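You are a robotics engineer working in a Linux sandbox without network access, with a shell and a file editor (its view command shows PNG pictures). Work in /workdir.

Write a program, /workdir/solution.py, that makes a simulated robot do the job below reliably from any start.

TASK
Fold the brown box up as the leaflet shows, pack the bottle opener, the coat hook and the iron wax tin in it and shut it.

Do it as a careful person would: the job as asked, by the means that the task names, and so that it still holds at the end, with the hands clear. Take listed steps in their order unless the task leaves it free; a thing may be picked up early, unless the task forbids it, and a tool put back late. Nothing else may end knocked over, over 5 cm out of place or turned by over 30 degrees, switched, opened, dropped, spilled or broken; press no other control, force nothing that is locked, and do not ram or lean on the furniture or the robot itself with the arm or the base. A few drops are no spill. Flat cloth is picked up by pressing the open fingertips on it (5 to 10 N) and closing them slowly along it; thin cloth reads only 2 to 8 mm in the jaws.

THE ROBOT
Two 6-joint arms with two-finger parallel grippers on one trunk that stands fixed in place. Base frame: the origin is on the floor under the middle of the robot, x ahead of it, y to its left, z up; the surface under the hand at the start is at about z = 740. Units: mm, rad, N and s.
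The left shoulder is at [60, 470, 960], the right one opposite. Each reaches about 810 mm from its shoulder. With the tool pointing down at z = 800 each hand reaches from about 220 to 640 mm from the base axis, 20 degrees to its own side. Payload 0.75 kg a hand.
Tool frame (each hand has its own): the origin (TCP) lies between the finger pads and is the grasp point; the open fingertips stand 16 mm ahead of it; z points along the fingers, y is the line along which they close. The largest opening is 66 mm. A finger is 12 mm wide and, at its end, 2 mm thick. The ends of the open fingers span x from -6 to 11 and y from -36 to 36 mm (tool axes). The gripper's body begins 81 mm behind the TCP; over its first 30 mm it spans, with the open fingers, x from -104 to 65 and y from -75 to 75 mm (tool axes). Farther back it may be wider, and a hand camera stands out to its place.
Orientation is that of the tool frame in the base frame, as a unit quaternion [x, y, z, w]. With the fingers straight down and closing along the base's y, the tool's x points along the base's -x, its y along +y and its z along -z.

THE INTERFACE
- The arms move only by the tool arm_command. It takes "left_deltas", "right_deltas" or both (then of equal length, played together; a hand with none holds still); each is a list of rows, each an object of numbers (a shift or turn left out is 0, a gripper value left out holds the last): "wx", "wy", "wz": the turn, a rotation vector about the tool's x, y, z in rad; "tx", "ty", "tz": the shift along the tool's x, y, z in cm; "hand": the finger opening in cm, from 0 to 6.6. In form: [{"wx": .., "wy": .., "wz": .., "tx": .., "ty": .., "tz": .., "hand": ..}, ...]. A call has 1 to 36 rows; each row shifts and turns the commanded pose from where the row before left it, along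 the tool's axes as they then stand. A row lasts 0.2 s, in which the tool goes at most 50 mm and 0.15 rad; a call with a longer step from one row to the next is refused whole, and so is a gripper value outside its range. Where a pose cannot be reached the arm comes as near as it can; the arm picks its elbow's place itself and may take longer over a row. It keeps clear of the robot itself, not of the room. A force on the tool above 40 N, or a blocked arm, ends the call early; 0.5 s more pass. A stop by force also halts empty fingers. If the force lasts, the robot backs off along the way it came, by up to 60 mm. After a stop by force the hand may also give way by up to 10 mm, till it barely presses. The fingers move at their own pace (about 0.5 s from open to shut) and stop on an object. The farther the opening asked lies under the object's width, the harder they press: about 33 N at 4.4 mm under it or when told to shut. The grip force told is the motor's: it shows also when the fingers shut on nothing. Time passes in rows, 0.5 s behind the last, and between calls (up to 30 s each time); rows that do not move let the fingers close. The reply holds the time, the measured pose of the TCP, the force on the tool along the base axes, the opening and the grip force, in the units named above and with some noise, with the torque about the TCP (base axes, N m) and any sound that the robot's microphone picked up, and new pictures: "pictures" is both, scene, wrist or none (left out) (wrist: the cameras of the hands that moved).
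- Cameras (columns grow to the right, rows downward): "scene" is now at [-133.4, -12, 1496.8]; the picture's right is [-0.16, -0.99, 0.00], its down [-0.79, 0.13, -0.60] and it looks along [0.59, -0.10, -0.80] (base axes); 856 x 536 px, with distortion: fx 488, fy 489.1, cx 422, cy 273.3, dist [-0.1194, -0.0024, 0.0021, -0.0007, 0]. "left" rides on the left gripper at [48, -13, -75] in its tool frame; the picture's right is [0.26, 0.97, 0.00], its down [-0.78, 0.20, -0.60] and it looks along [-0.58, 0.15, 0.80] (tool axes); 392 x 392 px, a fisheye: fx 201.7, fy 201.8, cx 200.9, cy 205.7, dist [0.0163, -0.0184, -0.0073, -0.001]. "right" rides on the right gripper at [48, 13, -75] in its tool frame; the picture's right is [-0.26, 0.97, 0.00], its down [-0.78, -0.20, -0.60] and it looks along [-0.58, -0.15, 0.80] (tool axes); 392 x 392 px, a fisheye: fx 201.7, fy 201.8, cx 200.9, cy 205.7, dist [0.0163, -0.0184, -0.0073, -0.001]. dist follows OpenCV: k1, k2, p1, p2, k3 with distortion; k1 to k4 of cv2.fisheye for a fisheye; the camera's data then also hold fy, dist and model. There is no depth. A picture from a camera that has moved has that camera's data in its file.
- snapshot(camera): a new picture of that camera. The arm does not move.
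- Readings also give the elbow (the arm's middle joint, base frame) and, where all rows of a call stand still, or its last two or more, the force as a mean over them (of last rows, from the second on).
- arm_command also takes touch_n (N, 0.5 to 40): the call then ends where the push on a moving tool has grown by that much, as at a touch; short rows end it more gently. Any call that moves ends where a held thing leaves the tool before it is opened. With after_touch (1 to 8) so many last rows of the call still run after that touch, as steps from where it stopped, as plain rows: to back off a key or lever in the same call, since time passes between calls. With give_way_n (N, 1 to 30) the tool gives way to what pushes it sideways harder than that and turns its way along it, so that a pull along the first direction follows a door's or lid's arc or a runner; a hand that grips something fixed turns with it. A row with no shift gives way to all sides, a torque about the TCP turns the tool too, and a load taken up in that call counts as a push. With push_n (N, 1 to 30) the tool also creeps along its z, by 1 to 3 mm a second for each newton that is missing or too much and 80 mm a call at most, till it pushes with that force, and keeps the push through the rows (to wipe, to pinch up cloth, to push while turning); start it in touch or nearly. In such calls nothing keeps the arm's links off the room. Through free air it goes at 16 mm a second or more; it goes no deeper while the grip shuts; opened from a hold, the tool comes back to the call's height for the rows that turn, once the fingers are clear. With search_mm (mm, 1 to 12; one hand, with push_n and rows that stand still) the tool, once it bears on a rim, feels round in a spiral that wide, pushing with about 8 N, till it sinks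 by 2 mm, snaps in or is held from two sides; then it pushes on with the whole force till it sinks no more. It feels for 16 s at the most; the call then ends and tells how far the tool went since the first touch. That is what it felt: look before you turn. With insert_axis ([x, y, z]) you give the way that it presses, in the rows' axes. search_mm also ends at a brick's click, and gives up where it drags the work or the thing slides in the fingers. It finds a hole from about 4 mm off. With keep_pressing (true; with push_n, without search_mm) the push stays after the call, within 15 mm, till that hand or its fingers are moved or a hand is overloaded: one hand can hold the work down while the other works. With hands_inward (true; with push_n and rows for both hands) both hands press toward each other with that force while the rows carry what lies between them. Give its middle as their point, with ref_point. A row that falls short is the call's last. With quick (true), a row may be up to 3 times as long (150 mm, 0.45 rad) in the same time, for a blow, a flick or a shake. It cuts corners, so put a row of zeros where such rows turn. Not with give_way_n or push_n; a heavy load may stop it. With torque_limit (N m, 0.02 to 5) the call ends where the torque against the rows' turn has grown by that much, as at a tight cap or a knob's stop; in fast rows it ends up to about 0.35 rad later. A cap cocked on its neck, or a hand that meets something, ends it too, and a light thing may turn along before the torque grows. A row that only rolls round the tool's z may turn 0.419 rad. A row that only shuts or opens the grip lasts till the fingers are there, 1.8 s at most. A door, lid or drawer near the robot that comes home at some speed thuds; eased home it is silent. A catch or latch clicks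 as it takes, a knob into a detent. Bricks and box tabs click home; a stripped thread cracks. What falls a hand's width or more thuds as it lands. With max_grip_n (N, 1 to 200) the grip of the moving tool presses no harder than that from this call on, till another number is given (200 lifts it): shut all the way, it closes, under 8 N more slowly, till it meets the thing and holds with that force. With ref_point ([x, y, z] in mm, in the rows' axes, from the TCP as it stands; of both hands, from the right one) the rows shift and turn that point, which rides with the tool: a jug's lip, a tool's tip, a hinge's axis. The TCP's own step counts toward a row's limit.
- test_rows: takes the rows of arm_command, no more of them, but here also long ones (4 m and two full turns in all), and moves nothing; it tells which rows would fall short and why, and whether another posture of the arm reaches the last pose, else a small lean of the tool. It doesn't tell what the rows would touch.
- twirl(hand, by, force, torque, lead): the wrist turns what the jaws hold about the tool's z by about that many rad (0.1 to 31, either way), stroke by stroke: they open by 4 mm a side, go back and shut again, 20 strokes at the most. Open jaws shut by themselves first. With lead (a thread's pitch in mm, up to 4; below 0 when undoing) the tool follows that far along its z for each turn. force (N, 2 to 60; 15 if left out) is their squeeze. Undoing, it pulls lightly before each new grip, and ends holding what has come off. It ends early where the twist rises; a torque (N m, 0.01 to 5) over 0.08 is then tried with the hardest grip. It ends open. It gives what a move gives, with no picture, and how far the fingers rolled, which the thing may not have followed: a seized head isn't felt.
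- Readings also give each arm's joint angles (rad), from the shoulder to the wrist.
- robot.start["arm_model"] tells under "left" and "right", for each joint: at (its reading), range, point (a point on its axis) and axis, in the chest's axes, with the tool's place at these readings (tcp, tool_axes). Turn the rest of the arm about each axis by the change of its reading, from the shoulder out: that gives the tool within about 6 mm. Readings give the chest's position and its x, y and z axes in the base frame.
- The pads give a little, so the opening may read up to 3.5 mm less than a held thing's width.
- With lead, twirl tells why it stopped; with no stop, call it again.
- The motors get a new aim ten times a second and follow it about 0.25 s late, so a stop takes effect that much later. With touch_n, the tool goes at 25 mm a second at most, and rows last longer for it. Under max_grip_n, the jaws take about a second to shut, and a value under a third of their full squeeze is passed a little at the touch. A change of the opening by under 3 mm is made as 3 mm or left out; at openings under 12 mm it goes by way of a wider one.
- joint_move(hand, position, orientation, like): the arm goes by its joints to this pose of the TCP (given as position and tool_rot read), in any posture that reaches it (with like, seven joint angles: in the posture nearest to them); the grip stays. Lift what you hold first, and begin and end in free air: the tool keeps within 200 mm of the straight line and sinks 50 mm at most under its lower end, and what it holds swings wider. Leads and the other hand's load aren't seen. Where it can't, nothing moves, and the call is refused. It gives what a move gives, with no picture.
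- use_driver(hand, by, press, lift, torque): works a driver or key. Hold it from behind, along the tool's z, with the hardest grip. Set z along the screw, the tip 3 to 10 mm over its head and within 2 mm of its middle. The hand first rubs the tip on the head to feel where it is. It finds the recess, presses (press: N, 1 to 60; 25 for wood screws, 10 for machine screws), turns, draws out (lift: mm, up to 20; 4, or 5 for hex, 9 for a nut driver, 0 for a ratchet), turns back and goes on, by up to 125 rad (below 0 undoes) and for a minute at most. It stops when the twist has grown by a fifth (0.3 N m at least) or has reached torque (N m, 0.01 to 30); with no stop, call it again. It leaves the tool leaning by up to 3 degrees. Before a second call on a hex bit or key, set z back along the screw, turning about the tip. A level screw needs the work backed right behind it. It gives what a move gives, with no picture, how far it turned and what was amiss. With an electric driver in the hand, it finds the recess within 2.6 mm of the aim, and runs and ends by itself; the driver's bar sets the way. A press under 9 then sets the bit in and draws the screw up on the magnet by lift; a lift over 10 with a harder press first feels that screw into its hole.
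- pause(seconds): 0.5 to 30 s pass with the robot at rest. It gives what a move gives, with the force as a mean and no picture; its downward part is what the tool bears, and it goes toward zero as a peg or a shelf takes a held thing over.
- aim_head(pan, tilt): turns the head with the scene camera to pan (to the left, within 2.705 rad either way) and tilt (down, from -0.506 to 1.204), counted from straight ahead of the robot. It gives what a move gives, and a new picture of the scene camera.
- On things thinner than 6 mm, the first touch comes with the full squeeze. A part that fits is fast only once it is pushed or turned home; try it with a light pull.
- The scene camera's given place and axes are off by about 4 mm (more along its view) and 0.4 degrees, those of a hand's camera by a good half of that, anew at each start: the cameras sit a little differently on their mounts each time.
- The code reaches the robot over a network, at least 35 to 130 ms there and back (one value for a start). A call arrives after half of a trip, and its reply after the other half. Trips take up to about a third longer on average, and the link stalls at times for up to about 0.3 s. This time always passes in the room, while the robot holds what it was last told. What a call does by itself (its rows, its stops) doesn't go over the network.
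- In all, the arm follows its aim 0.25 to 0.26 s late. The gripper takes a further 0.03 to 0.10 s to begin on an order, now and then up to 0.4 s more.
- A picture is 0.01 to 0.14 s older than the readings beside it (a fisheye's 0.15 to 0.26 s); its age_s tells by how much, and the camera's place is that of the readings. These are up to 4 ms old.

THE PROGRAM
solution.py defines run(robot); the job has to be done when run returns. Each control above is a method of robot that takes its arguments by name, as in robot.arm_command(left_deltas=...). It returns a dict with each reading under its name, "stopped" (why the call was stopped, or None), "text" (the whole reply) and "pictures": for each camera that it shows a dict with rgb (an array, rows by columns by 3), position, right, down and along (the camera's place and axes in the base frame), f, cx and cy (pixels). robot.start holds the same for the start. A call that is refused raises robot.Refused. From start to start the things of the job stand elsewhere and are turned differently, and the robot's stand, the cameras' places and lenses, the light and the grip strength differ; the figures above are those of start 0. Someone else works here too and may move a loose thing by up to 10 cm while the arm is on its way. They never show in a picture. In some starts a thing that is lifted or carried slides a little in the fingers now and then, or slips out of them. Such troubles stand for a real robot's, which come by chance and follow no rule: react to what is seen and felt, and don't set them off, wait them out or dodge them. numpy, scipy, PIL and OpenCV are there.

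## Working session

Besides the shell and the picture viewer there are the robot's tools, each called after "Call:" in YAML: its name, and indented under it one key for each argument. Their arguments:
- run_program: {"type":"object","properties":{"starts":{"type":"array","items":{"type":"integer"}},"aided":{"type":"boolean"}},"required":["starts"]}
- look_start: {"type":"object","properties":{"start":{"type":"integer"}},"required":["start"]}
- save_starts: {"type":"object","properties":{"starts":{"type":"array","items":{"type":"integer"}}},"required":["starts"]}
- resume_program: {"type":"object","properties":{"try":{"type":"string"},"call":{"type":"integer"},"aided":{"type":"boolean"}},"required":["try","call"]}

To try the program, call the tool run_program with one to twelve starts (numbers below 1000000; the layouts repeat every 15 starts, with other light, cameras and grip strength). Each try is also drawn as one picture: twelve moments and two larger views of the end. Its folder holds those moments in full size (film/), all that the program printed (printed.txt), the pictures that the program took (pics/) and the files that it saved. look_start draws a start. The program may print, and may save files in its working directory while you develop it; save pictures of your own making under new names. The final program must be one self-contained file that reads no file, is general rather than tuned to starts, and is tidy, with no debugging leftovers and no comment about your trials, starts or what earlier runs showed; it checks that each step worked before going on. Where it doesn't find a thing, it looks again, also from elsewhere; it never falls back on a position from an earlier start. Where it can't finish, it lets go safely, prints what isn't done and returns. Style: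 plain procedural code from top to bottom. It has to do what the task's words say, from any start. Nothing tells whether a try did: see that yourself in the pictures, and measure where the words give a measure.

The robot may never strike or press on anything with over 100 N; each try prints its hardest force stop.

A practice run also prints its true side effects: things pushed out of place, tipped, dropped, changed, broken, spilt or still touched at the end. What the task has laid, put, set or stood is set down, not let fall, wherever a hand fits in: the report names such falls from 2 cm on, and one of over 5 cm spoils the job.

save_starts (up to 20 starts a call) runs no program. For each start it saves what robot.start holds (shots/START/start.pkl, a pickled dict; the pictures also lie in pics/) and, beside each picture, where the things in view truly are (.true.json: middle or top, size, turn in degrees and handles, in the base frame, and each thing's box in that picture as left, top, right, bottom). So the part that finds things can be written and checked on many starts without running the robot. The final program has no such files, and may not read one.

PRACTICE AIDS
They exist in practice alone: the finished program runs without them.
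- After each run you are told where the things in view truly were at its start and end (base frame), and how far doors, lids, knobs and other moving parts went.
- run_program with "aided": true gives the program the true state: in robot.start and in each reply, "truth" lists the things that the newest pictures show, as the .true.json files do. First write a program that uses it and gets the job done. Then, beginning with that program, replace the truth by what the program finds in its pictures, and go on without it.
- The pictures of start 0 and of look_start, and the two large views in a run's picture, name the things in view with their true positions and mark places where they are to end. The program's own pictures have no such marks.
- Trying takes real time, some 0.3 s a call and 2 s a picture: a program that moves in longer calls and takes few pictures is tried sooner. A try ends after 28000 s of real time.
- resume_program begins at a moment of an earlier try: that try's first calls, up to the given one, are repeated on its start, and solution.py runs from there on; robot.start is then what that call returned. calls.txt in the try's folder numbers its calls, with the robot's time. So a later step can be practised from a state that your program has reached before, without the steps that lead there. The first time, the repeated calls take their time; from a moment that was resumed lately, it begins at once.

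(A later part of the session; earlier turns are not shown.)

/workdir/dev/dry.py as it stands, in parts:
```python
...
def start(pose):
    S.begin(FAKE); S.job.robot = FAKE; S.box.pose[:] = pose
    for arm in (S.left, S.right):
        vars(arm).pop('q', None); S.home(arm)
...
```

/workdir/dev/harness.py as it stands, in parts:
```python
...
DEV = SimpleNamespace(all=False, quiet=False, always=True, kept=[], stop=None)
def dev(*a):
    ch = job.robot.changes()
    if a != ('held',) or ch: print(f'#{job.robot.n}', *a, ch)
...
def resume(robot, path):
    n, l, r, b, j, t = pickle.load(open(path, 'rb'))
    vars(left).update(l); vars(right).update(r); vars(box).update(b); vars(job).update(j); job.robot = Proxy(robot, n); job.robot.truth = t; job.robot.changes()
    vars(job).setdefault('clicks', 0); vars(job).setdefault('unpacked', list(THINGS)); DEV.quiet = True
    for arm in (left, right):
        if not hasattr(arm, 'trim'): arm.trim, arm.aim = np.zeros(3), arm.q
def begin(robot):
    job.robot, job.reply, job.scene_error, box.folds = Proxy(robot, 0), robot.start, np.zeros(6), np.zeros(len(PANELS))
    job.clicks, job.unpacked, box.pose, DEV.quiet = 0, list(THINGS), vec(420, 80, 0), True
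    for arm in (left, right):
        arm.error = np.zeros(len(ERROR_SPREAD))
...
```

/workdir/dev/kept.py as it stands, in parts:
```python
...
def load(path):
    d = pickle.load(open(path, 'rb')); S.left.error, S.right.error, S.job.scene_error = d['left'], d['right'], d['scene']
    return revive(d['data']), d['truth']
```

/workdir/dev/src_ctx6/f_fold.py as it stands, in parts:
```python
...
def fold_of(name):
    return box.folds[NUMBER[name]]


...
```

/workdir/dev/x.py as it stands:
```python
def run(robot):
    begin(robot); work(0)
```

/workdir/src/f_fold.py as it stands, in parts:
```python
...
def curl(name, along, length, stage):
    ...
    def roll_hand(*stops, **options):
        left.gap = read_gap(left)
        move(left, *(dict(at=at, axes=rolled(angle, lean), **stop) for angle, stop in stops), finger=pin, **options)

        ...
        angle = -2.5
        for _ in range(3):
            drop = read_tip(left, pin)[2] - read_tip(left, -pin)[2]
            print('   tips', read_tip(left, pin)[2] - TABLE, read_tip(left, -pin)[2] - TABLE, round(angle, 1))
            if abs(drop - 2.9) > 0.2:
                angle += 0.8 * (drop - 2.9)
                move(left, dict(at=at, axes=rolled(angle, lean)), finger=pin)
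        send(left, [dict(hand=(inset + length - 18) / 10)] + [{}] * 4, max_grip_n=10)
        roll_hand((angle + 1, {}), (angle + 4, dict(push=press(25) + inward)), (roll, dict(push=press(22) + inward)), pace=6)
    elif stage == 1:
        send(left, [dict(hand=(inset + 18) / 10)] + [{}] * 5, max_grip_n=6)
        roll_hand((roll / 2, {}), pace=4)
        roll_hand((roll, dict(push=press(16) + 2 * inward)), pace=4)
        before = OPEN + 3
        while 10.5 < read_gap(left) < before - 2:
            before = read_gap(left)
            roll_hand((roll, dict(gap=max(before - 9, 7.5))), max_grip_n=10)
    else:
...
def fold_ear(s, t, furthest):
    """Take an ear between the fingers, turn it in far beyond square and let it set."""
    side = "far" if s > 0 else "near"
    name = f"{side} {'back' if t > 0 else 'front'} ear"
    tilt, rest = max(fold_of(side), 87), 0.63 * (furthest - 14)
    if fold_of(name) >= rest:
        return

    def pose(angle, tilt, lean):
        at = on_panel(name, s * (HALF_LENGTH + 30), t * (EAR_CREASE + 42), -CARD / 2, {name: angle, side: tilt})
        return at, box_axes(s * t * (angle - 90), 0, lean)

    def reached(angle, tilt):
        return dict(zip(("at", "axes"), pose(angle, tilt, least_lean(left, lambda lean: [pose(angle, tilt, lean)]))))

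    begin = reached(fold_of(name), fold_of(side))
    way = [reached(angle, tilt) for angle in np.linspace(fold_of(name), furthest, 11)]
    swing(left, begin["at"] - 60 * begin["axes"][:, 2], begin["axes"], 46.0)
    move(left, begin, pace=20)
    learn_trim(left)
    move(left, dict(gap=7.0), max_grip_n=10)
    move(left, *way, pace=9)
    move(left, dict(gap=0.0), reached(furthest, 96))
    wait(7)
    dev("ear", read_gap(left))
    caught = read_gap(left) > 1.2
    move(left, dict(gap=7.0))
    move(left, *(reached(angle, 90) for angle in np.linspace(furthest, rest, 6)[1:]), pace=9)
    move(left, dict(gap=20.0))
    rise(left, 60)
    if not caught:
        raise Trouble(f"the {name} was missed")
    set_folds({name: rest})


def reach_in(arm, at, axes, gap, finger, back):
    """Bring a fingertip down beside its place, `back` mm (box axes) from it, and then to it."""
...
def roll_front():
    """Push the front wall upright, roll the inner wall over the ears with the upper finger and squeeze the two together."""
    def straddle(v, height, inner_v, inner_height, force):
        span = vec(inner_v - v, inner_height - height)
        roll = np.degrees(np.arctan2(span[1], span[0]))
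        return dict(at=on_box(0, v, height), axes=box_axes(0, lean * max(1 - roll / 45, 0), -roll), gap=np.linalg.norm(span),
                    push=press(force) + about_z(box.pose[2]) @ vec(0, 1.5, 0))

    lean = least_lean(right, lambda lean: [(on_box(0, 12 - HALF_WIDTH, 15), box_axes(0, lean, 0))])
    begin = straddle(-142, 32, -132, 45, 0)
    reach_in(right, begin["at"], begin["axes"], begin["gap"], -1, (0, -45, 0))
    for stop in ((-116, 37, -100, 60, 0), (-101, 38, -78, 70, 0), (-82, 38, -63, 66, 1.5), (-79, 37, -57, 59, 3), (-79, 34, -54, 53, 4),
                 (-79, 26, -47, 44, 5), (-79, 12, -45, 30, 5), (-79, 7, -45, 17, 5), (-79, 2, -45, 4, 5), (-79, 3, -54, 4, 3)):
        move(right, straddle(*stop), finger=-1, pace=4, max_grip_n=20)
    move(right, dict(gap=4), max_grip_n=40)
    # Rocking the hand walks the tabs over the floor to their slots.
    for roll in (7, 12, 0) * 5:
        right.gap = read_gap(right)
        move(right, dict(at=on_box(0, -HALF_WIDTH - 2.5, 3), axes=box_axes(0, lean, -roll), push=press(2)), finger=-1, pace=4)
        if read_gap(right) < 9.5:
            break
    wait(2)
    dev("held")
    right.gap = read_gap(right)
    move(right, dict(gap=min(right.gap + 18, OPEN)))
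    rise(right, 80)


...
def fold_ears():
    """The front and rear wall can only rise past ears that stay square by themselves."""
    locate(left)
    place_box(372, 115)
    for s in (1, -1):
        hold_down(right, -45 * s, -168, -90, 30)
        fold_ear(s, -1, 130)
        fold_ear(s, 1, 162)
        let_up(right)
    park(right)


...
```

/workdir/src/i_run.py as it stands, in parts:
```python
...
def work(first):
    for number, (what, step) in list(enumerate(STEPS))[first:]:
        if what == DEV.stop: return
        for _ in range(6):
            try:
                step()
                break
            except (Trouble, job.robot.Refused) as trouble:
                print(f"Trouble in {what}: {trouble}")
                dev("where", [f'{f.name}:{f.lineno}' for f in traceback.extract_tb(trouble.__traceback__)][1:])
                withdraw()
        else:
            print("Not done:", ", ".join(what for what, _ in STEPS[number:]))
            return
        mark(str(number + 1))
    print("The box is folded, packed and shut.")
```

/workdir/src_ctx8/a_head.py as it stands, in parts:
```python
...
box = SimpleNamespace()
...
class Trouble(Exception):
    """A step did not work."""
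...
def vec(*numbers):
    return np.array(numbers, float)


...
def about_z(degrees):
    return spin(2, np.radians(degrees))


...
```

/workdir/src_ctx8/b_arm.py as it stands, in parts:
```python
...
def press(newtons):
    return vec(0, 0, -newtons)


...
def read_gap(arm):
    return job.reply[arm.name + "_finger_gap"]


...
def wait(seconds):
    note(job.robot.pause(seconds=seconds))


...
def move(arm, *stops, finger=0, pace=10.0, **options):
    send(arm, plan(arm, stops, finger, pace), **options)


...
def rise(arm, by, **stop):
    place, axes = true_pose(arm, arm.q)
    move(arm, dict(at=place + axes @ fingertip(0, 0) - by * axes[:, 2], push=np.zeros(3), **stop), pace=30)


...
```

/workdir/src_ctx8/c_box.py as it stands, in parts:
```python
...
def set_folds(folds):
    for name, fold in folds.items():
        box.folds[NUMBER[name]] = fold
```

```bash
cd /workdir; cat dev/harness.py dev/x.py dev/mk.sh dev/sec.sh
```

```text
# ---------------------------------------------------------------- DEV
import pickle, copy, traceback
np.set_printoptions(precision=1, suppress=True, linewidth=220)
import builtins
def print(*a):
    with open('log.txt', 'a') as f: builtins.print(*a, file=f)
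    if str(a[0]).startswith(('Trouble', 'Not done', 'The box', '!')): builtins.print(*a)
LAYOUTS = [(433,10),(424,103),(448,73),(419,82),(441,74),(367,11),(399,69),(323,109),(441,164),(410,57),(406,96),(424,92),(431,54),(413,79),(431,166)]
def layout(robot):
    T = robot.start['truth']; T = T['things'] if isinstance(T, dict) else T
    c = [t for t in T if t['name'] == 'brown box'][0]['centre']
    return int(np.argmin(np.linalg.norm(np.array(LAYOUTS) - c[:2], axis=1)))
SHORT = {'left side': 'near', 'right side': 'far', 'left front ear': 'nfe', 'left back ear': 'nbe', 'right front ear': 'ffe', 'right back ear': 'fbe',
         'front wall': 'front', 'wall top': 'top', 'inner wall': 'inner', 'back wall': 'back', 'lid': 'lid', 'left lid wing': 'nw', 'right lid wing': 'fw', 'lid flap': 'flap'}
class Proxy:
    def __init__(s, robot, n): s.r = robot; s.n = n; s.start = robot.start; s.Refused = robot.Refused; s.truth = {}; s.shown = {}; s.loud = True
    def __getattr__(s, name):
        def call(**kw):
            r = getattr(s.r, name)(**kw); s.n += 1
            T = r.get('truth', []); T = T['things'] if isinstance(T, dict) else T
            for t in T: s.truth[t['name']] = t
            if name == 'joint_move' and DEV.all: print(f' {s.n} joint_move', r['left_contact_force'], r['left_position'], r['right_position'], [l for l in r['text'].split('\n') if not l.startswith(('left_', 'right_', 'time', 'chest', 'head', 'left joints', 'right joints', 'stops so far'))])
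            if name == 'arm_command' and r['stopped']: print(f' {s.n} stop', r['left_contact_force'], r['left_position'], r['right_position'])
            if name == 'arm_command' and DEV.always and not DEV.quiet:
                arm = left if 'left_deltas' in kw else right; old = job.reply; job.reply = r
                a, b = true_pose(arm, arm.q), true_pose(arm, read_joints(arm)); job.reply = old
                tip = lambda P: P[0] + P[1] @ fingertip(0, 0)
                B = about_z(box.pose[2]).T if hasattr(box, 'pose') else np.eye(3); o = on_box(0, 0, 0) if hasattr(box, 'pose') else 0
                extra = [l for l in r['text'].split('\n') if not l.startswith(('left_', 'right_', 'time', 'chest', 'head', 'left joints', 'right joints', 'stops so far'))]
                f = lambda x: ' '.join('%.0f' % y for y in x); g = lambda x: ' '.join('%.1f' % y for y in x)
                ch = s.changes()
                if ch or extra or DEV.all: print(f" {s.n}{arm.name[0]} [{f(B @ (tip(a) - o))}] e[{f(B @ (tip(b) - tip(a)))}] F{r[arm.name + '_contact_force'][2]:.0f} g{r[arm.name + '_finger_gap']:.1f}/{r[arm.name + '_gripper_force']:.0f}", ch, *extra)
            return r
        return call
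    def changes(s, every=False):
        out = []
        for n, t in sorted(s.truth.items()):
            if n == 'brown box': k, v, x = 'box', np.array([*t['centre'], t['yaw'], t['tilt']]), f"{t['centre'][0]:.0f},{t['centre'][1]:.0f},{t['centre'][2] - 741:.0f}/{t['yaw']:.0f}/{t['tilt']}"
            elif n[10:] in SHORT: k, v, x = SHORT[n[10:]], np.array([t['now']]), '%.1f' % t['now']
            else: continue
            if np.abs(v - s.shown.get(k, 0)).max() > 0.7 or every and np.abs(v).max() > 0.7: out.append(f'{k}={x}'); s.shown[k] = v
        return ' '.join(out)
DEV = SimpleNamespace(all=False, quiet=False, always=True, kept=[], stop=None)
def dev(*a):
    ch = job.robot.changes()
    if a != ('held',) or ch: print(f'#{job.robot.n}', *a, ch)
def keep(name, data):
    def slim(x):
        if isinstance(x, SimpleNamespace) and hasattr(x, 'tone'):
            return SimpleNamespace(**{k: (v.astype(np.uint8) if k == 'rgb' else v.name if k == 'arm' and v else v) for k, v in vars(x).items() if k not in ('tone', 'bright', 'card', 'table')})
        if isinstance(x, (list, tuple)): return [slim(y) for y in x]
        return x
    pickle.dump(dict(data=slim(data), left=left.error, right=right.error, scene=job.scene_error, truth=job.robot.truth), open(f'{job.robot.n:04d}_{name}.pkl', 'wb'))
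def mark(name):
    pickle.dump((job.robot.n, vars(left), vars(right), vars(box), {k: v for k, v in vars(job).items() if k not in ('robot',)}, job.robot.truth), open(f'mark_{name}.pkl', 'wb'))
    print(f'MARK {name} call={job.robot.n} t={job.reply["time"]:.0f}', job.robot.changes(name in ('5', '7', '9', '11')))
def resume(robot, path):
    n, l, r, b, j, t = pickle.load(open(path, 'rb'))
    vars(left).update(l); vars(right).update(r); vars(box).update(b); vars(job).update(j); job.robot = Proxy(robot, n); job.robot.truth = t; job.robot.changes()
    vars(job).setdefault('clicks', 0); vars(job).setdefault('unpacked', list(THINGS)); DEV.quiet = True
    for arm in (left, right):
        if not hasattr(arm, 'trim'): arm.trim, arm.aim = np.zeros(3), arm.q
def begin(robot):
    job.robot, job.reply, job.scene_error, box.folds = Proxy(robot, 0), robot.start, np.zeros(6), np.zeros(len(PANELS))
    job.clicks, job.unpacked, box.pose, DEV.quiet = 0, list(THINGS), vec(420, 80, 0), True
    for arm in (left, right):
        arm.error = np.zeros(len(ERROR_SPREAD))
def snap(*names):
    for n in names: job.robot.snapshot(camera=n)
def T(n):
    long = {v: k for k, v in SHORT.items()}
    return job.robot.truth['brown box ' + long[n]]['now']
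def true_box():
    if hasattr(DEV, 'dry'): return
    t = job.robot.truth['brown box']; box.pose = vec(t['centre'][0] + 2.2, t['centre'][1] - 1.7, t['yaw'] + 0.4)
def true_fold(*names):
    if hasattr(DEV, 'dry'): return
    for n in names: box.folds[NUMBER[{'nw': 'near wing', 'fw': 'far wing'}.get(n, n)]] = T(n)
def run(robot):
    begin(robot); work(0)
cd /workdir && cat src/[a-y]_*.py dev/harness.py ${1:-dev/x.py} > solution.py && python3 -m py_compile solution.py
# sec.sh run from-regex to-regex : compact part of a log
awk -v a="$2" -v b="$3" '$0~a{on=1} on{print} on&&$0~b&&!($0~a){exit}' runs/$1/log.txt | sed -E 's/box=[^ ]+ ?//; s/(=-?[0-9]+)\.[0-9]/\1/g; s/inner=/i/; s/top=/t/; s/front=/f/' | cut -c1-${4:-150}
```

```bash
cd /workdir; ls runs/064_start0 | grep -v seen | head -30; grep -n "def curl" -A48 src_ctx8/f_fold.py | sed -n 20,52p; ls runs/065_start*/mark_*; grep -h MARK runs/065_start*/log.txt | cut -c1-200
```

```text
0041_survey_left.pkl
0081_survey_right.pkl
calls.txt
film
film.png
log.txt
mark_1.pkl
mark_2.pkl
mark_3.pkl
mark_4.pkl
mark_5.pkl
mark_6.pkl
pics
printed.txt
solution.py
24-        # Roll the outer finger down onto the table, then back till it has just left it.
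25-        angle, lowest = -2.5, np.inf
26-        while angle > -7 and read_tip(arm, -pin)[2] < lowest - 0.45:
27-            angle, lowest = angle - 1, read_tip(arm, -pin)[2]
28-            move(arm, dict(at=at, axes=rolled(angle, lean)), finger=pin)
29-        while angle < 0 and read_tip(arm, -pin)[2] < lowest + 0.25:
30-            angle, lowest = angle + 0.5, min(lowest, read_tip(arm, -pin)[2])
31-            move(arm, dict(at=at, axes=rolled(angle, lean)), finger=pin)
32-        dev("level", angle, read_tip(arm, -pin)[2] - lowest)
33-    move(arm, dict(push=press(17) + inward), finger=pin)
34-    if stage == 3:
35-        move(arm, *(dict(at=at, axes=rolled(angle, lean), gap=gap) for angle, gap in ((14, 60), (29, 52), (34, 41), (31, 29), (17, 21))),
36-             finger=pin, pace=4, max_grip_n=15)
37-    else:
38-        send(arm, [dict(hand=(inset + 18) / 10), {}, {}], max_grip_n=(9, 6, 6)[stage])
39-    for angle in ((10, 20, 30, roll), (roll / 2, roll), (roll / 2, roll), ())[stage]:
40-        arm.gap = read_gap(arm)
41-        move(arm, dict(at=at, axes=rolled(angle, lean), push=press(17 - angle / 15) + inward), finger=pin, pace=(2.5, 3, 4)[stage])
42-        if stage == 0 and read_gap(arm) < inset + 26:
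43-            break
44-    while stage == 2 and read_gap(arm) > 10.5:
45-        before = arm.gap = read_gap(arm)
46-        gap = max(before - 9, 7.5)
47-        move(arm, dict(at=at, axes=rolled(min(roll, 40 + gap / 2.5), lean), gap=gap), finger=pin, max_grip_n=10)
48-        if read_gap(arm) > before - 2:
49-            break
50-    wait((1, 4, 8, 1.5)[stage])
51-    dev("held")
52-    arm.gap = read_gap(arm)
53-    move(arm, dict(at=at, push=press(7)), dict(gap=OPEN), dict(axes=rolled(roll / 2, lean), at=at + vec(0, 0, 8), push=press(0)), finger=pin, pace=7)
runs/065_start0/mark_1.pkl
runs/065_start0/mark_2.pkl
runs/065_start0/mark_3.pkl
runs/065_start0/mark_4.pkl
runs/065_start0/mark_5.pkl
runs/065_start0/mark_6.pkl
runs/065_start14/mark_1.pkl
runs/065_start14/mark_10.pkl
runs/065_start14/mark_11.pkl
runs/065_start14/mark_2.pkl
runs/065_start14/mark_3.pkl
runs/065_start14/mark_4.pkl
runs/065_start14/mark_5.pkl
runs/065_start14/mark_6.pkl
runs/065_start14/mark_7.pkl
runs/065_start14/mark_8.pkl
runs/065_start14/mark_9.pkl
runs/065_start4/mark_1.pkl
runs/065_start4/mark_2.pkl
runs/065_start4/mark_3.pkl
runs/065_start4/mark_4.pkl
runs/065_start4/mark_5.pkl
runs/065_start4/mark_6.pkl
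runs/065_start7/mark_1.pkl
runs/065_start7/mark_2.pkl
runs/065_start7/mark_3.pkl
runs/065_start7/mark_4.pkl
runs/065_start7/mark_5.pkl
runs/065_start7/mark_6.pkl
MARK 1 call=4 t=6 box=433,10,0/-1/0
MARK 2 call=43 t=56 
MARK 3 call=82 t=106 
MARK 4 call=217 t=364 
MARK 5 call=280 t=523 box=368,120,1/0/0 nbe=94.7 nfe=73.8 near=80.0 fbe=94.8 ffe=74.3 far=80.7
MARK 6 call=343 t=635 
MARK 1 call=4 t=4 box=431,166,0/5/0
MARK 2 call=43 t=53 
MARK 3 call=82 t=101 
MARK 4 call=201 t=327 
MARK 5 call=264 t=481 box=369,122,1/1/0 front=-0.3 nbe=95.5 nfe=72.8 near=83.8 fbe=95.0 ffe=74.5 far=70.0
MARK 6 call=328 t=591 
MARK 7 call=371 t=668 box=368,101,0/0/0 front=60.6 inner=78.2 nbe=95.2 nfe=117.0 near=69.5 fbe=94.7 ffe=106.5 far=57.3 top=102.4
MARK 8 call=740 t=1338 
MARK 9 call=770 t=1398 box=362,100,0/-1/0 back=38.8 front=57.4 inner=77.3 nbe=94.4 nfe=126.7 nw=95.2 near=89.8 flap=34.7 fbe=95.1 ffe=102.4 fw=90.9 far=57.7 top=103.7
MARK 10 call=850 t=1522 
MARK 11 call=890 t=1592 box=336,-35,0/-1/0 back=43.4 front=48.5 inner=65.5 nbe=95.5 nfe=126.9 nw=95.2 near=85.2 flap=34.1 fbe=94.2 ffe=103.0 fw=88.7 far=61.2 top=114.6
MARK 1 call=4 t=5 box=441,74,0/15/0
MARK 2 call=42 t=53 
MARK 3 call=82 t=103 
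MARK 4 call=226 t=384 
MARK 5 call=289 t=539 box=367,115,0/0/0 nbe=94.7 nfe=74.1 near=81.7 fbe=94.5 ffe=74.8 far=80.1
MARK 6 call=353 t=650 
MARK 1 call=4 t=4 box=323,109,0/2/0
MARK 2 call=43 t=52 
MARK 3 call=82 t=100 
MARK 4 call=199 t=324 
MARK 5 call=262 t=474 box=374,120,1/1/0 nbe=93.7 nfe=74.0 near=79.9 fbe=94.6 ffe=75.5 far=80.7
MARK 6 call=351 t=625 
```

```bash
cd /workdir; cat dev/dry.py; cat dev/curls.py; cat runs/048_start0/log.txt 2>/dev/null | tail -60 | cut -c1-170
```

```text
"""Dry run of solution.py: kinematics and clearances only.  python3 dev/dry.py [-v]"""
import sys, runpy, pickle, numpy as np
from scipy.spatial import cKDTree
from scipy.spatial.transform import Rotation
import types
S = types.ModuleType('S'); exec(compile(open('/workdir/solution.py').read(), 'solution.py', 'exec'), S.__dict__)
def brick(x, y, z, step=8):
    g = [np.linspace(a, b, max(2, int((b - a) / step) + 1)) for a, b in (x, y, z)]
    P = np.stack(np.meshgrid(*g, indexing='ij'), -1).reshape(-1, 3)
    return P[np.any((P == P.min(0)) | (P == P.max(0)), 1)]
def hand_points(arm, gap):
    parts = {}
    for f in (-1, 1):
        pts = []
        for z in np.linspace(16, -76, 24):
            d = 16 - z; w = min(5.5 + d * 0.33, 28); c = 2.5 * max(0, 1 - d / 68)
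            for x in np.linspace(c - w, c + w, 2 + int(w / 3)):
                for y in np.linspace(0.114 * d, min(2 + 0.424 * d, 34), 2 + int(d / 20)):
                    pts.append((x, f * (gap / 2 + y), z))
        parts['finger%+d' % f] = np.array(pts)
    parts['rail'] = brick((-22, 22), (-75, 75), (-103, -76))
    parts['d405'] = np.vstack([brick((-115, -55), (-23, 23), (-140, -95)), brick((-60, -20), (-20, 20), (-125, -100))])
    parts['eye'] = brick((48, 70), (-13 * arm.side - 11, -13 * arm.side + 11), (-92, -70))
    parts['wrist'] = brick((-28, 28), (-28, 28), (-215, -103), 14)
    return parts
def world(arm, q, gap):
    p, R = S.true_pose(arm, q)
    out = {k: p + v @ R.T for k, v in hand_points(arm, gap).items()}
    _, _, J, _ = S.chain(q); J = J + S.shoulder(arm)
    ring = brick((-25, 25), (-25, 25), (-25, 25), 25)
    out['forearm'] = np.vstack([J[2] + t * (J[3] - J[2]) + ring for t in np.linspace(0, 1, 8)])
    return out
def panel_clear(P, skip=()):
    import cv2
    axes, org = S.panel_frames(S.box.folds); best = {}
    for i, (name, (*_, outline)) in enumerate(S.PANELS.items()):
        L = (P - org[i]) @ axes[i]; o = np.array(outline)
        d = np.linalg.norm(np.maximum(0, np.maximum(np.r_[o.min(0), 0] - L, L - np.r_[o.max(0), 3])), axis=1)
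        best[name] = d.min()
    return best
class Refused(Exception): pass
class Fake:
    Refused = Refused; start = {}
    def __init__(s): s.pose = {}; s.gap = {}; s.q = {}; s.n = 0
    def reply(s):
        r = dict(time=0, stopped=None, text='click', pictures={})
        for arm in (S.left, S.right):
            if not hasattr(arm, 'q'): arm.q, arm.gap = S.unchain(S.vec(330, 400 * arm.side, 1000) - S.shoulder(arm), S.DOWN), 66.0
            p, R = S.told_pose(arm, arm.q)
            r.update({arm.name + '_position': p, arm.name + '_tool_rot': Rotation.from_matrix(R).as_quat(), arm.name + '_finger_gap': max(arm.gap, 2.2),
                      arm.name + '_contact_force': np.zeros(3), arm.name + '_ft_torque': np.zeros(3), arm.name + '_gripper_force': 10.0})
        return r
    def __getattr__(s, name): return lambda **k: s.reply()
FAKE = Fake(); LOG = []
old_rows_to, old_send = S.rows_to, S.send
def rows_to(arm, q, *a):
    LOG.append((arm, q)); return old_rows_to(arm, q, *a)
def send(arm, rows, **o):
    worst = {}
    def note(k, d):
        worst[k] = min(worst.get(k, 1e9), d)
    for a, q in LOG[::-2]:
        other = S.right if a is S.left else S.left
        W, O = world(a, q, a.gap), world(other, other.q, other.gap)
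        tree = cKDTree(np.vstack(list(O.values()))); names = np.concatenate([[k] * len(v) for k, v in O.items()])
        for k, P in W.items():
            d, i = tree.query(P); j = d.argmin()
            if d[j] < 30: note(f'{k}~other.{names[i[j]]}', d[j])
            d = np.linalg.norm(np.maximum(0, P[:, [0, 2]] - [168, 833]), axis=1).min()
            if d < 25 and k != 'forearm': note(f'{k}~stand', d)
            if not k.startswith('finger'):
                if P[:, 2].min() - 740 < 20: note(f'{k}~table', P[:, 2].min() - 740)
                for n, d in panel_clear(P).items():
                    if d < 10: note(f'{k}~{n}', d)
    LOG.clear(); S.job.reply = FAKE.reply(); FAKE.n += 1
    if worst:
        import traceback
        fr = [f for f in traceback.extract_stack() if f.filename == 'solution.py' and f.name not in ('move', 'swing', 'rise')][-1]
        msg = f'{arm.name} {fr.name}:{fr.lineno} ' + ' '.join(f'{k}={v:.0f}' for k, v in sorted(worst.items(), key=lambda x: x[1])[:4])
        if msg != getattr(send, 'last', ''): print(msg)
        send.last = msg
    return True
S.rows_to, S.send = rows_to, send
def locate(*a, folds=(), **k):
    return []
S.locate = locate
old_curl = S.curl
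def curl(name, *a):
    old_curl(name, *a); f = S.fold_of(name); S.set_folds({name: 15 if f < 4 else 36 if f < 20 else 82 if f < 60 else 99}); return True
S.curl = curl
S.Proxy.changes = lambda *a: ''
S.dev = S.keep = S.mark = S.snap = lambda *a, **k: None
S.DEV.dry = True; S.print = lambda *a: None
def start(pose):
    S.begin(FAKE); S.job.robot = FAKE; S.box.pose[:] = pose
    for arm in (S.left, S.right):
        vars(arm).pop('q', None); S.home(arm)
LAYOUTS = [(433,10,-1),(424,103,31),(448,73,-21),(419,82,-3),(441,74,15),(367,11,-18),(399,69,5),(323,109,2),(441,164,0),(410,57,7),(406,96,34),(424,92,-15),(431,54,4),(413,79,10),(431,166,5)]
if __name__ == '__main__':
    import traceback
    def guarded(f, *a):
        try: f(*a)
        except S.Trouble as e: print('TROUBLE', e, [f'{f.name}:{f.lineno}' for f in traceback.extract_tb(e.__traceback__)][1:-1])
    if 'drag' in sys.argv:
        for pose in LAYOUTS: print(pose); start(pose); guarded(S.place_box, 392, 190)
    start((392, 190, 0))
    for what, step in S.STEPS[3:]:
        if 'packing' not in what: print('--', what); guarded(step)
import sys,re
for d in sys.argv[2:]:
    print('==',d)
    cur=None; n=0
    def out():
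        global n
        if cur and n<int(sys.argv[1].split('@')[1] if '@' in sys.argv[1] else 99): print(cur); n+=1
    for l in open(d+'/log.txt'):
        l=l.rstrip()
        if l.startswith('CURL'):
            out()
            cur=l[5:].replace('inset ','i').replace('stage ','s').replace('fold ','f').replace('lean ','l')+':' if re.search(sys.argv[1].split('@')[0],l) else None; done=False
        elif cur and done: 
            if ' seen ' in l and done==1: cur+=' => '+' '.join(re.findall(r'(?:inner|top|near|far|nw|fw|flap|front|wing)[=:]\S+',l)); done=2
        elif cur and l.startswith('   tips'):
            w=l.split(); cur=re.sub(r' \(.*?\)','',cur)+' (%.1f %.1f%s)'%(float(w[1]),float(w[2]),' @'+w[3] if len(w)>3 else '')
        elif cur and re.match(r' \d+l ',l):
            m=re.match(r' \d+l \[.*?\] e\[(.*?)\] F(\S+) g(\S+) ?(.*)',l)
            rest=re.sub(r'box=\S+','',m[4]); rest=' '.join(x.split('.')[0] for x in re.findall(r'(?:inner|top|near|far|nw|fw|flap|front)=\S+',rest)).replace('inner=','i').replace('top=','t').replace('front=','f')
            if rest or float(m[3].split('/')[0])<63: cur+=' |%s %s'%(m[3],rest)
        elif cur and ' seen ' in l:
            cur+=' => '+' '.join(re.findall(r'(?:inner|top|near|far|nw|fw|flap|front|wing)[=:]\S+',l)); done=2
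    out()
```

```bash
cd /workdir; grep -n "if stage == 0" -A16 runs/064_start0/solution.py | head -40; python3 dev/curls.py 'flap|wing' runs/065_start14 | cut -c1-200 | head -30
```

```text
== runs/065_start14
flap i13 s0 f-4 l0: (2.4 -0.3 @-3.0) |52.4/8  |31.6/0  => flap:0.3
flap i13 s0 f0 l0: (2.5 -0.3 @-3.0) |52.0/9  |32.0/0  => flap:-0.1
flap i13 s0 f-0 l0: (2.5 -0.7 @-3.2) |53.6/8  |32.0/0  => flap:0.6
flap i13 s0 f1 l0: (2.2 -0.8 @-3.3) |53.2/8  |34.0/0  => flap:0.3
flap i13 s0 f0 l0: (2.4 -0.4 @-3.2) |54.4/9  |34.4/0  => flap:0.4
flap i13 s0 f0 l0: (2.0 -0.5 @-3.1) |52.4/9  |30.8/0  => flap:0.6
flap i13 s0 f1 l0: (2.4 -0.4 @-3.1) |54.0/9  |30.8/0  => flap:-0.0
flap i13 s0 f-0 l0: (2.4 -0.5 @-3.0) |52.8/8  |33.2/0  => flap:0.5
flap i13 s0 f0 l0: (2.3 -0.7 @-3.4) |53.2/9  |32.8/0  => flap:0.5
flap i13 s0 f0 l0: (2.2 -0.4 @-3.2) |53.6/8  |33.6/0  => flap:1.2
flap i13 s0 f1 l0: (2.4 -0.2 @-3.3) |51.6/8  |31.2/0  => flap:0.2
flap i13 s0 f0 l0: (2.2 -0.6 @-3.2) |53.2/8  |31.6/0  => flap:-1.2
flap i13 s0 f-1 l0: (2.3 -0.3 @-3.0) |54.4/8  |32.8/0 flap=2 => flap:2.4
flap i13 s0 f2 l0: (2.5 -0.3 @-3.0) |53.6/8  |46.4/9 flap=63 => flap:38.8 flap=34.2
near wing i13 s0 f0 l0: |66.0/1 i77 (2.6 -0.3 @-2.8) |55.2/7  |42.4/0 nw=25 |60.4/0  => wing:22.1
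near wing i22 s0 f22 l0: (2.5 -0.2 @-2.5) |58.4/8  |42.8/0 nw=92 => wing:51.2 nw=52.1
near wing i22 s1 f51 l0: |56.0/4  |38.8/0 nw=83 |36.0/0 nw=102 |23.6/0 nw=120 |15.2/3 nw=135 |39.2/0 nw=72 => wing:69.9
near wing i46 s2 f70 l0: |20.8/0 nw=167 => wing:96.5 nw=95.5
far wing i13 s0 f1 l0: (3.0 0.2 @-2.9) |53.2/8  |32.4/0 fw=9 => wing:0.3
far wing i13 s0 f0 l0: (2.8 0.0 @-2.8) |47.2/9  |38.8/7 fw=61 => wing:5.0 fw=32.3
far wing i22 s0 f5 l0: (2.8 0.0 @-2.9) |48.8/8  |41.6/0 fw=87 => wing:67.2 fw=48.7
far wing i46 s2 f67 l0: |20.8/0 fw=163 => wing:95.9 fw=92.4
```

```bash
cd /workdir; grep -n "^def curl" -A55 runs/064_start0/solution.py | sed -n 18,52p; python3 dev/curls.py 'near|far|top@3' runs/064_start{0,1,4} | cut -c1-200
```

```text
748-
749-    lean = least_lean(left, lambda lean: [(at - rolled(angle, lean) @ vec(0, 33 * pin, 0), rolled(angle, lean)) for angle in (-6, roll)])
750-    at[2] += 5.5 * np.sin(np.radians(abs(lean)))
751-    print('CURL', name, f'inset {inset:.0f} stage {stage} fold {fold:.0f} lean {lean}')
752-    swing(left, at + vec(0, 0, 85) - 5 * inward, rolled(5, lean), OPEN, pin)
753-    move(left, dict(at=at + vec(0, 0, 8) - 5 * inward, axes=rolled(-2.5, lean)), finger=pin, pace=20)
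754-    learn_trim(left)
755-    move(left, dict(at=at + vec(0, 0, 4)), finger=pin, pace=4)
756-    DEV.quiet, DEV.all = False, True
757-    move(left, dict(at=at), dict(push=press(19)), finger=pin, pace=4)
758-    angle, slipped = -2.5, inset + (length - 15 if fold < 12 else 18)
759-    if fold < 12:
760-        # The edge is only as high as the card is thick: the outer finger has to glide to it on the table.
761-        for _ in range(3):
762-            drop = read_tip(left, pin)[2] - read_tip(left, -pin)[2]
763-            print('   tips', read_tip(left, pin)[2] - TABLE, read_tip(left, -pin)[2] - TABLE, round(angle, 1))
764-            if abs(drop - 2.9) < 0.2:
765-                break
766-            angle += 0.8 * (drop - 2.9)
767-            move(left, dict(at=at, axes=rolled(angle, lean)), finger=pin)
768-        send(left, [dict(hand=slipped / 10)] + [{}] * 4, max_grip_n=11)
769-        roll_to(angle + 3, 1)
770-        roll_to(6, 2)
771-    else:
772-        move(left, dict(push=press(19) + 2 * inward), finger=pin)
773-        if stage < 2:
774-            send(left, [dict(hand=slipped / 10)] + [{}] * 5, max_grip_n=squeeze)
775-    if stage == 2:
776-        move(left, *(dict(at=at, axes=rolled(angle, lean), gap=gap) for angle, gap in ((14, 60), (29, 52), (34, 41), (31, 29), (17, 21))),
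777-             finger=pin, pace=4, max_grip_n=squeeze)
778-    for angle in ((roll / 3, roll / 1.5, roll), (roll / 2, roll), ())[stage]:
779-        if stage or read_gap(left) > slipped + 2:
780-            roll_to(angle, 2.5 + stage, max_grip_n=squeeze)
781-    held = read_gap(left) > slipped + 2
782-    while stage == 1 and read_gap(left) > 10.5:
== runs/064_start0
near i12 s0 f1 l0: (2.5 -0.6 @-3.1) |58.0/9  |57.7/9 near=3 |57.4/9 near=10 |56.6/6 near=20 |54.9/6 near=38 |52.4/8 near=55 => near:30.3 near=29.0
near i17 s1 f30 l0: |56.8/7  |49.3/6 near=62 |33.9/0 near=100 |22.4/0 near=115 |12.3/0 near=131 |10.6/7 near=137 => near:86.2 near=84.6
far i12 s0 f0 l0: (1.7 -1.0 @-2.9) |61.6/9  |61.6/9 far=4 |60.8/9 far=11 |60.2/6 far=21 |46.5/0 far=10 => far:10.0
== runs/064_start1
near i12 s0 f1 l0: (2.7 -0.4 @-2.8) |60.3/9  |60.0/9 near=4 |59.7/8 near=10 |58.9/6 near=21 |56.8/8 near=39 |53.9/7 near=56 => near:29.1 near=29.5
near i16 s1 f29 l0: |56.0/5 near=30 |44.7/2 near=70 |32.8/0 near=102 |20.6/0 near=117 |11.3/0 near=134 |9.9/10 near=138 => near:83.8 near=83.5
far i12 s0 f0 l0: (2.8 0.1 @-3.4) |58.0/9  |56.5/9 far=3 |56.0/8 far=10 |55.4/7 far=20 |44.4/0 far=5 => far:5.5
== runs/064_start4
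near i12 s0 f1 l0: (2.7 -0.0 @-2.9) |60.5/9  |60.2/9 near=4 |59.8/10 near=10 |59.1/7 near=20 |57.0/8 near=39 |53.9/8 near=56 => near:26.4 near=29.7
near i16 s1 f26 l0: |55.6/7 near=30 |41.3/3 near=74 |31.5/0 near=103 |20.3/0 near=117 |10.1/0 near=135 => near:80.0 near=78.6
far i12 s0 f0 l0: (2.2 -0.6 @-2.5) |59.5/9  |59.1/10 far=4 |58.8/10 far=10 |58.1/8 far=21 |45.8/0 far=7 => far:7.3
```

```bash
cd /workdir; python3 - <<'E'
import re
p='src/f_fold.py'; s=open(p).read()
s=s.replace("""        roll_hand((angle + 1, {}), (angle + 4, dict(push=press(25) + inward)), (roll, dict(push=press(22) + inward)), pace=6)
""","""        roll_hand((angle + 3, {}), pace=1)
        roll_hand((6, dict(push=press(25) + inward)), pace=2)
        roll_hand((roll, dict(push=press(22) + inward)), pace=6)
""")
s=s.replace("""    move(left, dict(gap=7.0), max_grip_n=10)
    move(left, *way, pace=9)
    move(left, dict(gap=0.0), reached(furthest, 96))
    wait(7)
    dev("ear", read_gap(left))
    caught = read_gap(left) > 1.2
    move(left, dict(gap=7.0))
    move(left, *(reached(angle, 90) for angle in np.linspace(furthest, rest, 6)[1:]), pace=9)
    move(left, dict(gap=20.0))
    rise(left, 60)
    if not caught:
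        raise Trouble(f"the {name} was missed")
    set_folds({name: rest})
""","""    DEV.quiet, DEV.all = False, True
    move(left, dict(gap=0.0), max_grip_n=12)
    caught = read_gap(left) > 1.2
    move(left, *way[:6], pace=9)
    move(left, *way[6:], pace=9)
    wait(7)
    dev("ear", read_gap(left))
    move(left, *(reached(angle, 90) for angle in np.linspace(furthest, rest, 6)[1:]), pace=9)
    move(left, dict(gap=20.0))
    rise(left, 60)
    DEV.quiet, DEV.all = True, False
    if not caught:
        raise Trouble(f"the {name} was missed")
    set_folds({name: rest})
""")
s=s.replace("tilt, rest = max(fold_of(side), 87), 0.63 * (furthest - 14)","tilt, rest = 90, 0.63 * (furthest - 10)")
s=s.replace("fold_ear(s, -1, 130)","fold_ear(s, -1, 148)").replace("fold_ear(s, 1, 162)","fold_ear(s, 1, 158)")
old=s[s.index("    begin = straddle(-142"):s.index("    move(right, dict(gap=4), max_grip_n=40)")]
new='''    begin = straddle(-165, 33, -140, 76, 0)
    reach_in(right, begin["at"], begin["axes"], begin["gap"], -1, (0, -30, 0))
    for stop in ((-150, 35, -125, 79, 0), (-130, 38, -105, 85, 0), (-108, 38, -84, 88, 0), (-92, 36, -66, 86, 0.3), (-84, 36, -51, 78, 0.6),
                 (-82, 36, -42, 67, 1), (-80.5, 33, -39, 53, 1.5), (-79.5, 24, -41, 38, 2.5),
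                 (-79, 12, -45, 28, 4), (-79, 7, -45, 17, 5), (-79, 2, -45, 4, 5), (-79, 3, -54, 4, 3)):
        move(right, straddle(*stop), finger=-1, pace=4, max_grip_n=20)
'''
s=s.replace(old,new)
s=s.replace("push=press(force) + about_z(box.pose[2]) @ vec(0, 1.5, 0))","push=press(force) + about_z(box.pose[2]) @ vec(0, 1, 0))")
open(p,'w').write(s)
p='src/i_run.py'; s=open(p).read()
s=s.replace("for _ in range(6):","for _ in range(1 if what == DEV.once else 6):")
open(p,'w').write(s)
p='dev/harness.py'; s=open(p).read()
s=s.replace("stop=None)","stop=None, once=None)")
s+='''
def resume_any(robot):
    import glob
    for path in sorted(glob.glob('/workdir/runs/*/mark_*.pkl'), reverse=True)[:400]:
        try: j = pickle.load(open(path, 'rb'))[4]
        except Exception: continue
        if abs(j['reply']['time'] - robot.start['time']) < 0.06 and np.abs(np.array(j['reply']['left_position']) - robot.start['left_position']).max() < 0.6:
            resume(robot, path); return int(path.split('_')[-1][:-4])
    raise SystemExit('no mark')
'''
open(p,'w').write(s)
open('dev/x.py','w').write("def run(robot):\n    DEV.stop, DEV.once = 'folding the flap and wings', 'locking the front wall'\n    begin(robot); work(0)\n")
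E
sh dev/mk.sh; python3 dev/dry.py 2>&1 | sed -n 1,40p | cut -c1-170
```

```text
-- folding the sides
-- folding the ears
left fold_ear:825 eye~other.eye=27
left fold_ear:825 d405~other.eye=11 d405~other.wrist=19 d405~other.rail=24
-- raising the front wall
-- locking the front wall
right roll_front:861 rail~inner=0
right roll_front:861 rail~inner=1
right roll_front:861 rail~inner=0 rail~other.eye=20
right roll_front:861 rail~inner=3 rail~other.eye=21
right roll_front:862 rail~inner=3 rail~other.eye=23
right roll_front:866 rail~inner=0 rail~other.eye=29
right roll_front:872 rail~inner=0
-- folding the flap and wings
-- raising the rear wall
left raise_lid:955 rail~other.forearm=16
left raise_lid:958 rail~other.forearm=22
-- shutting the lid
left shut_lid:983 rail~flap=0 eye~lid=2 rail~lid=3 eye~flap=7
left shut_lid:983 rail~lid=0 rail~flap=0 d405~lid=0 eye~lid=0
left shut_lid:983 rail~lid=0 d405~lid=0 d405~flap=0 d405~far wing=0
left shut_lid:984 rail~lid=0 d405~lid=0 d405~far wing=0 wrist~lid=0
left shut_lid:986 rail~lid=0 d405~lid=0 d405~far wing=0 wrist~lid=0
left shut_lid:986 rail~lid=0 d405~far wing=0 wrist~flap=0 forearm~flap=1
left shut_lid:986 rail~lid=0 d405~far wing=0 wrist~flap=3 forearm~flap=9
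left shut_lid:986 rail~lid=0 d405~far wing=8
left shut_lid:987 rail~lid=1
left send_both:238 rail~lid=2
left send_both:238 rail~lid=7
```

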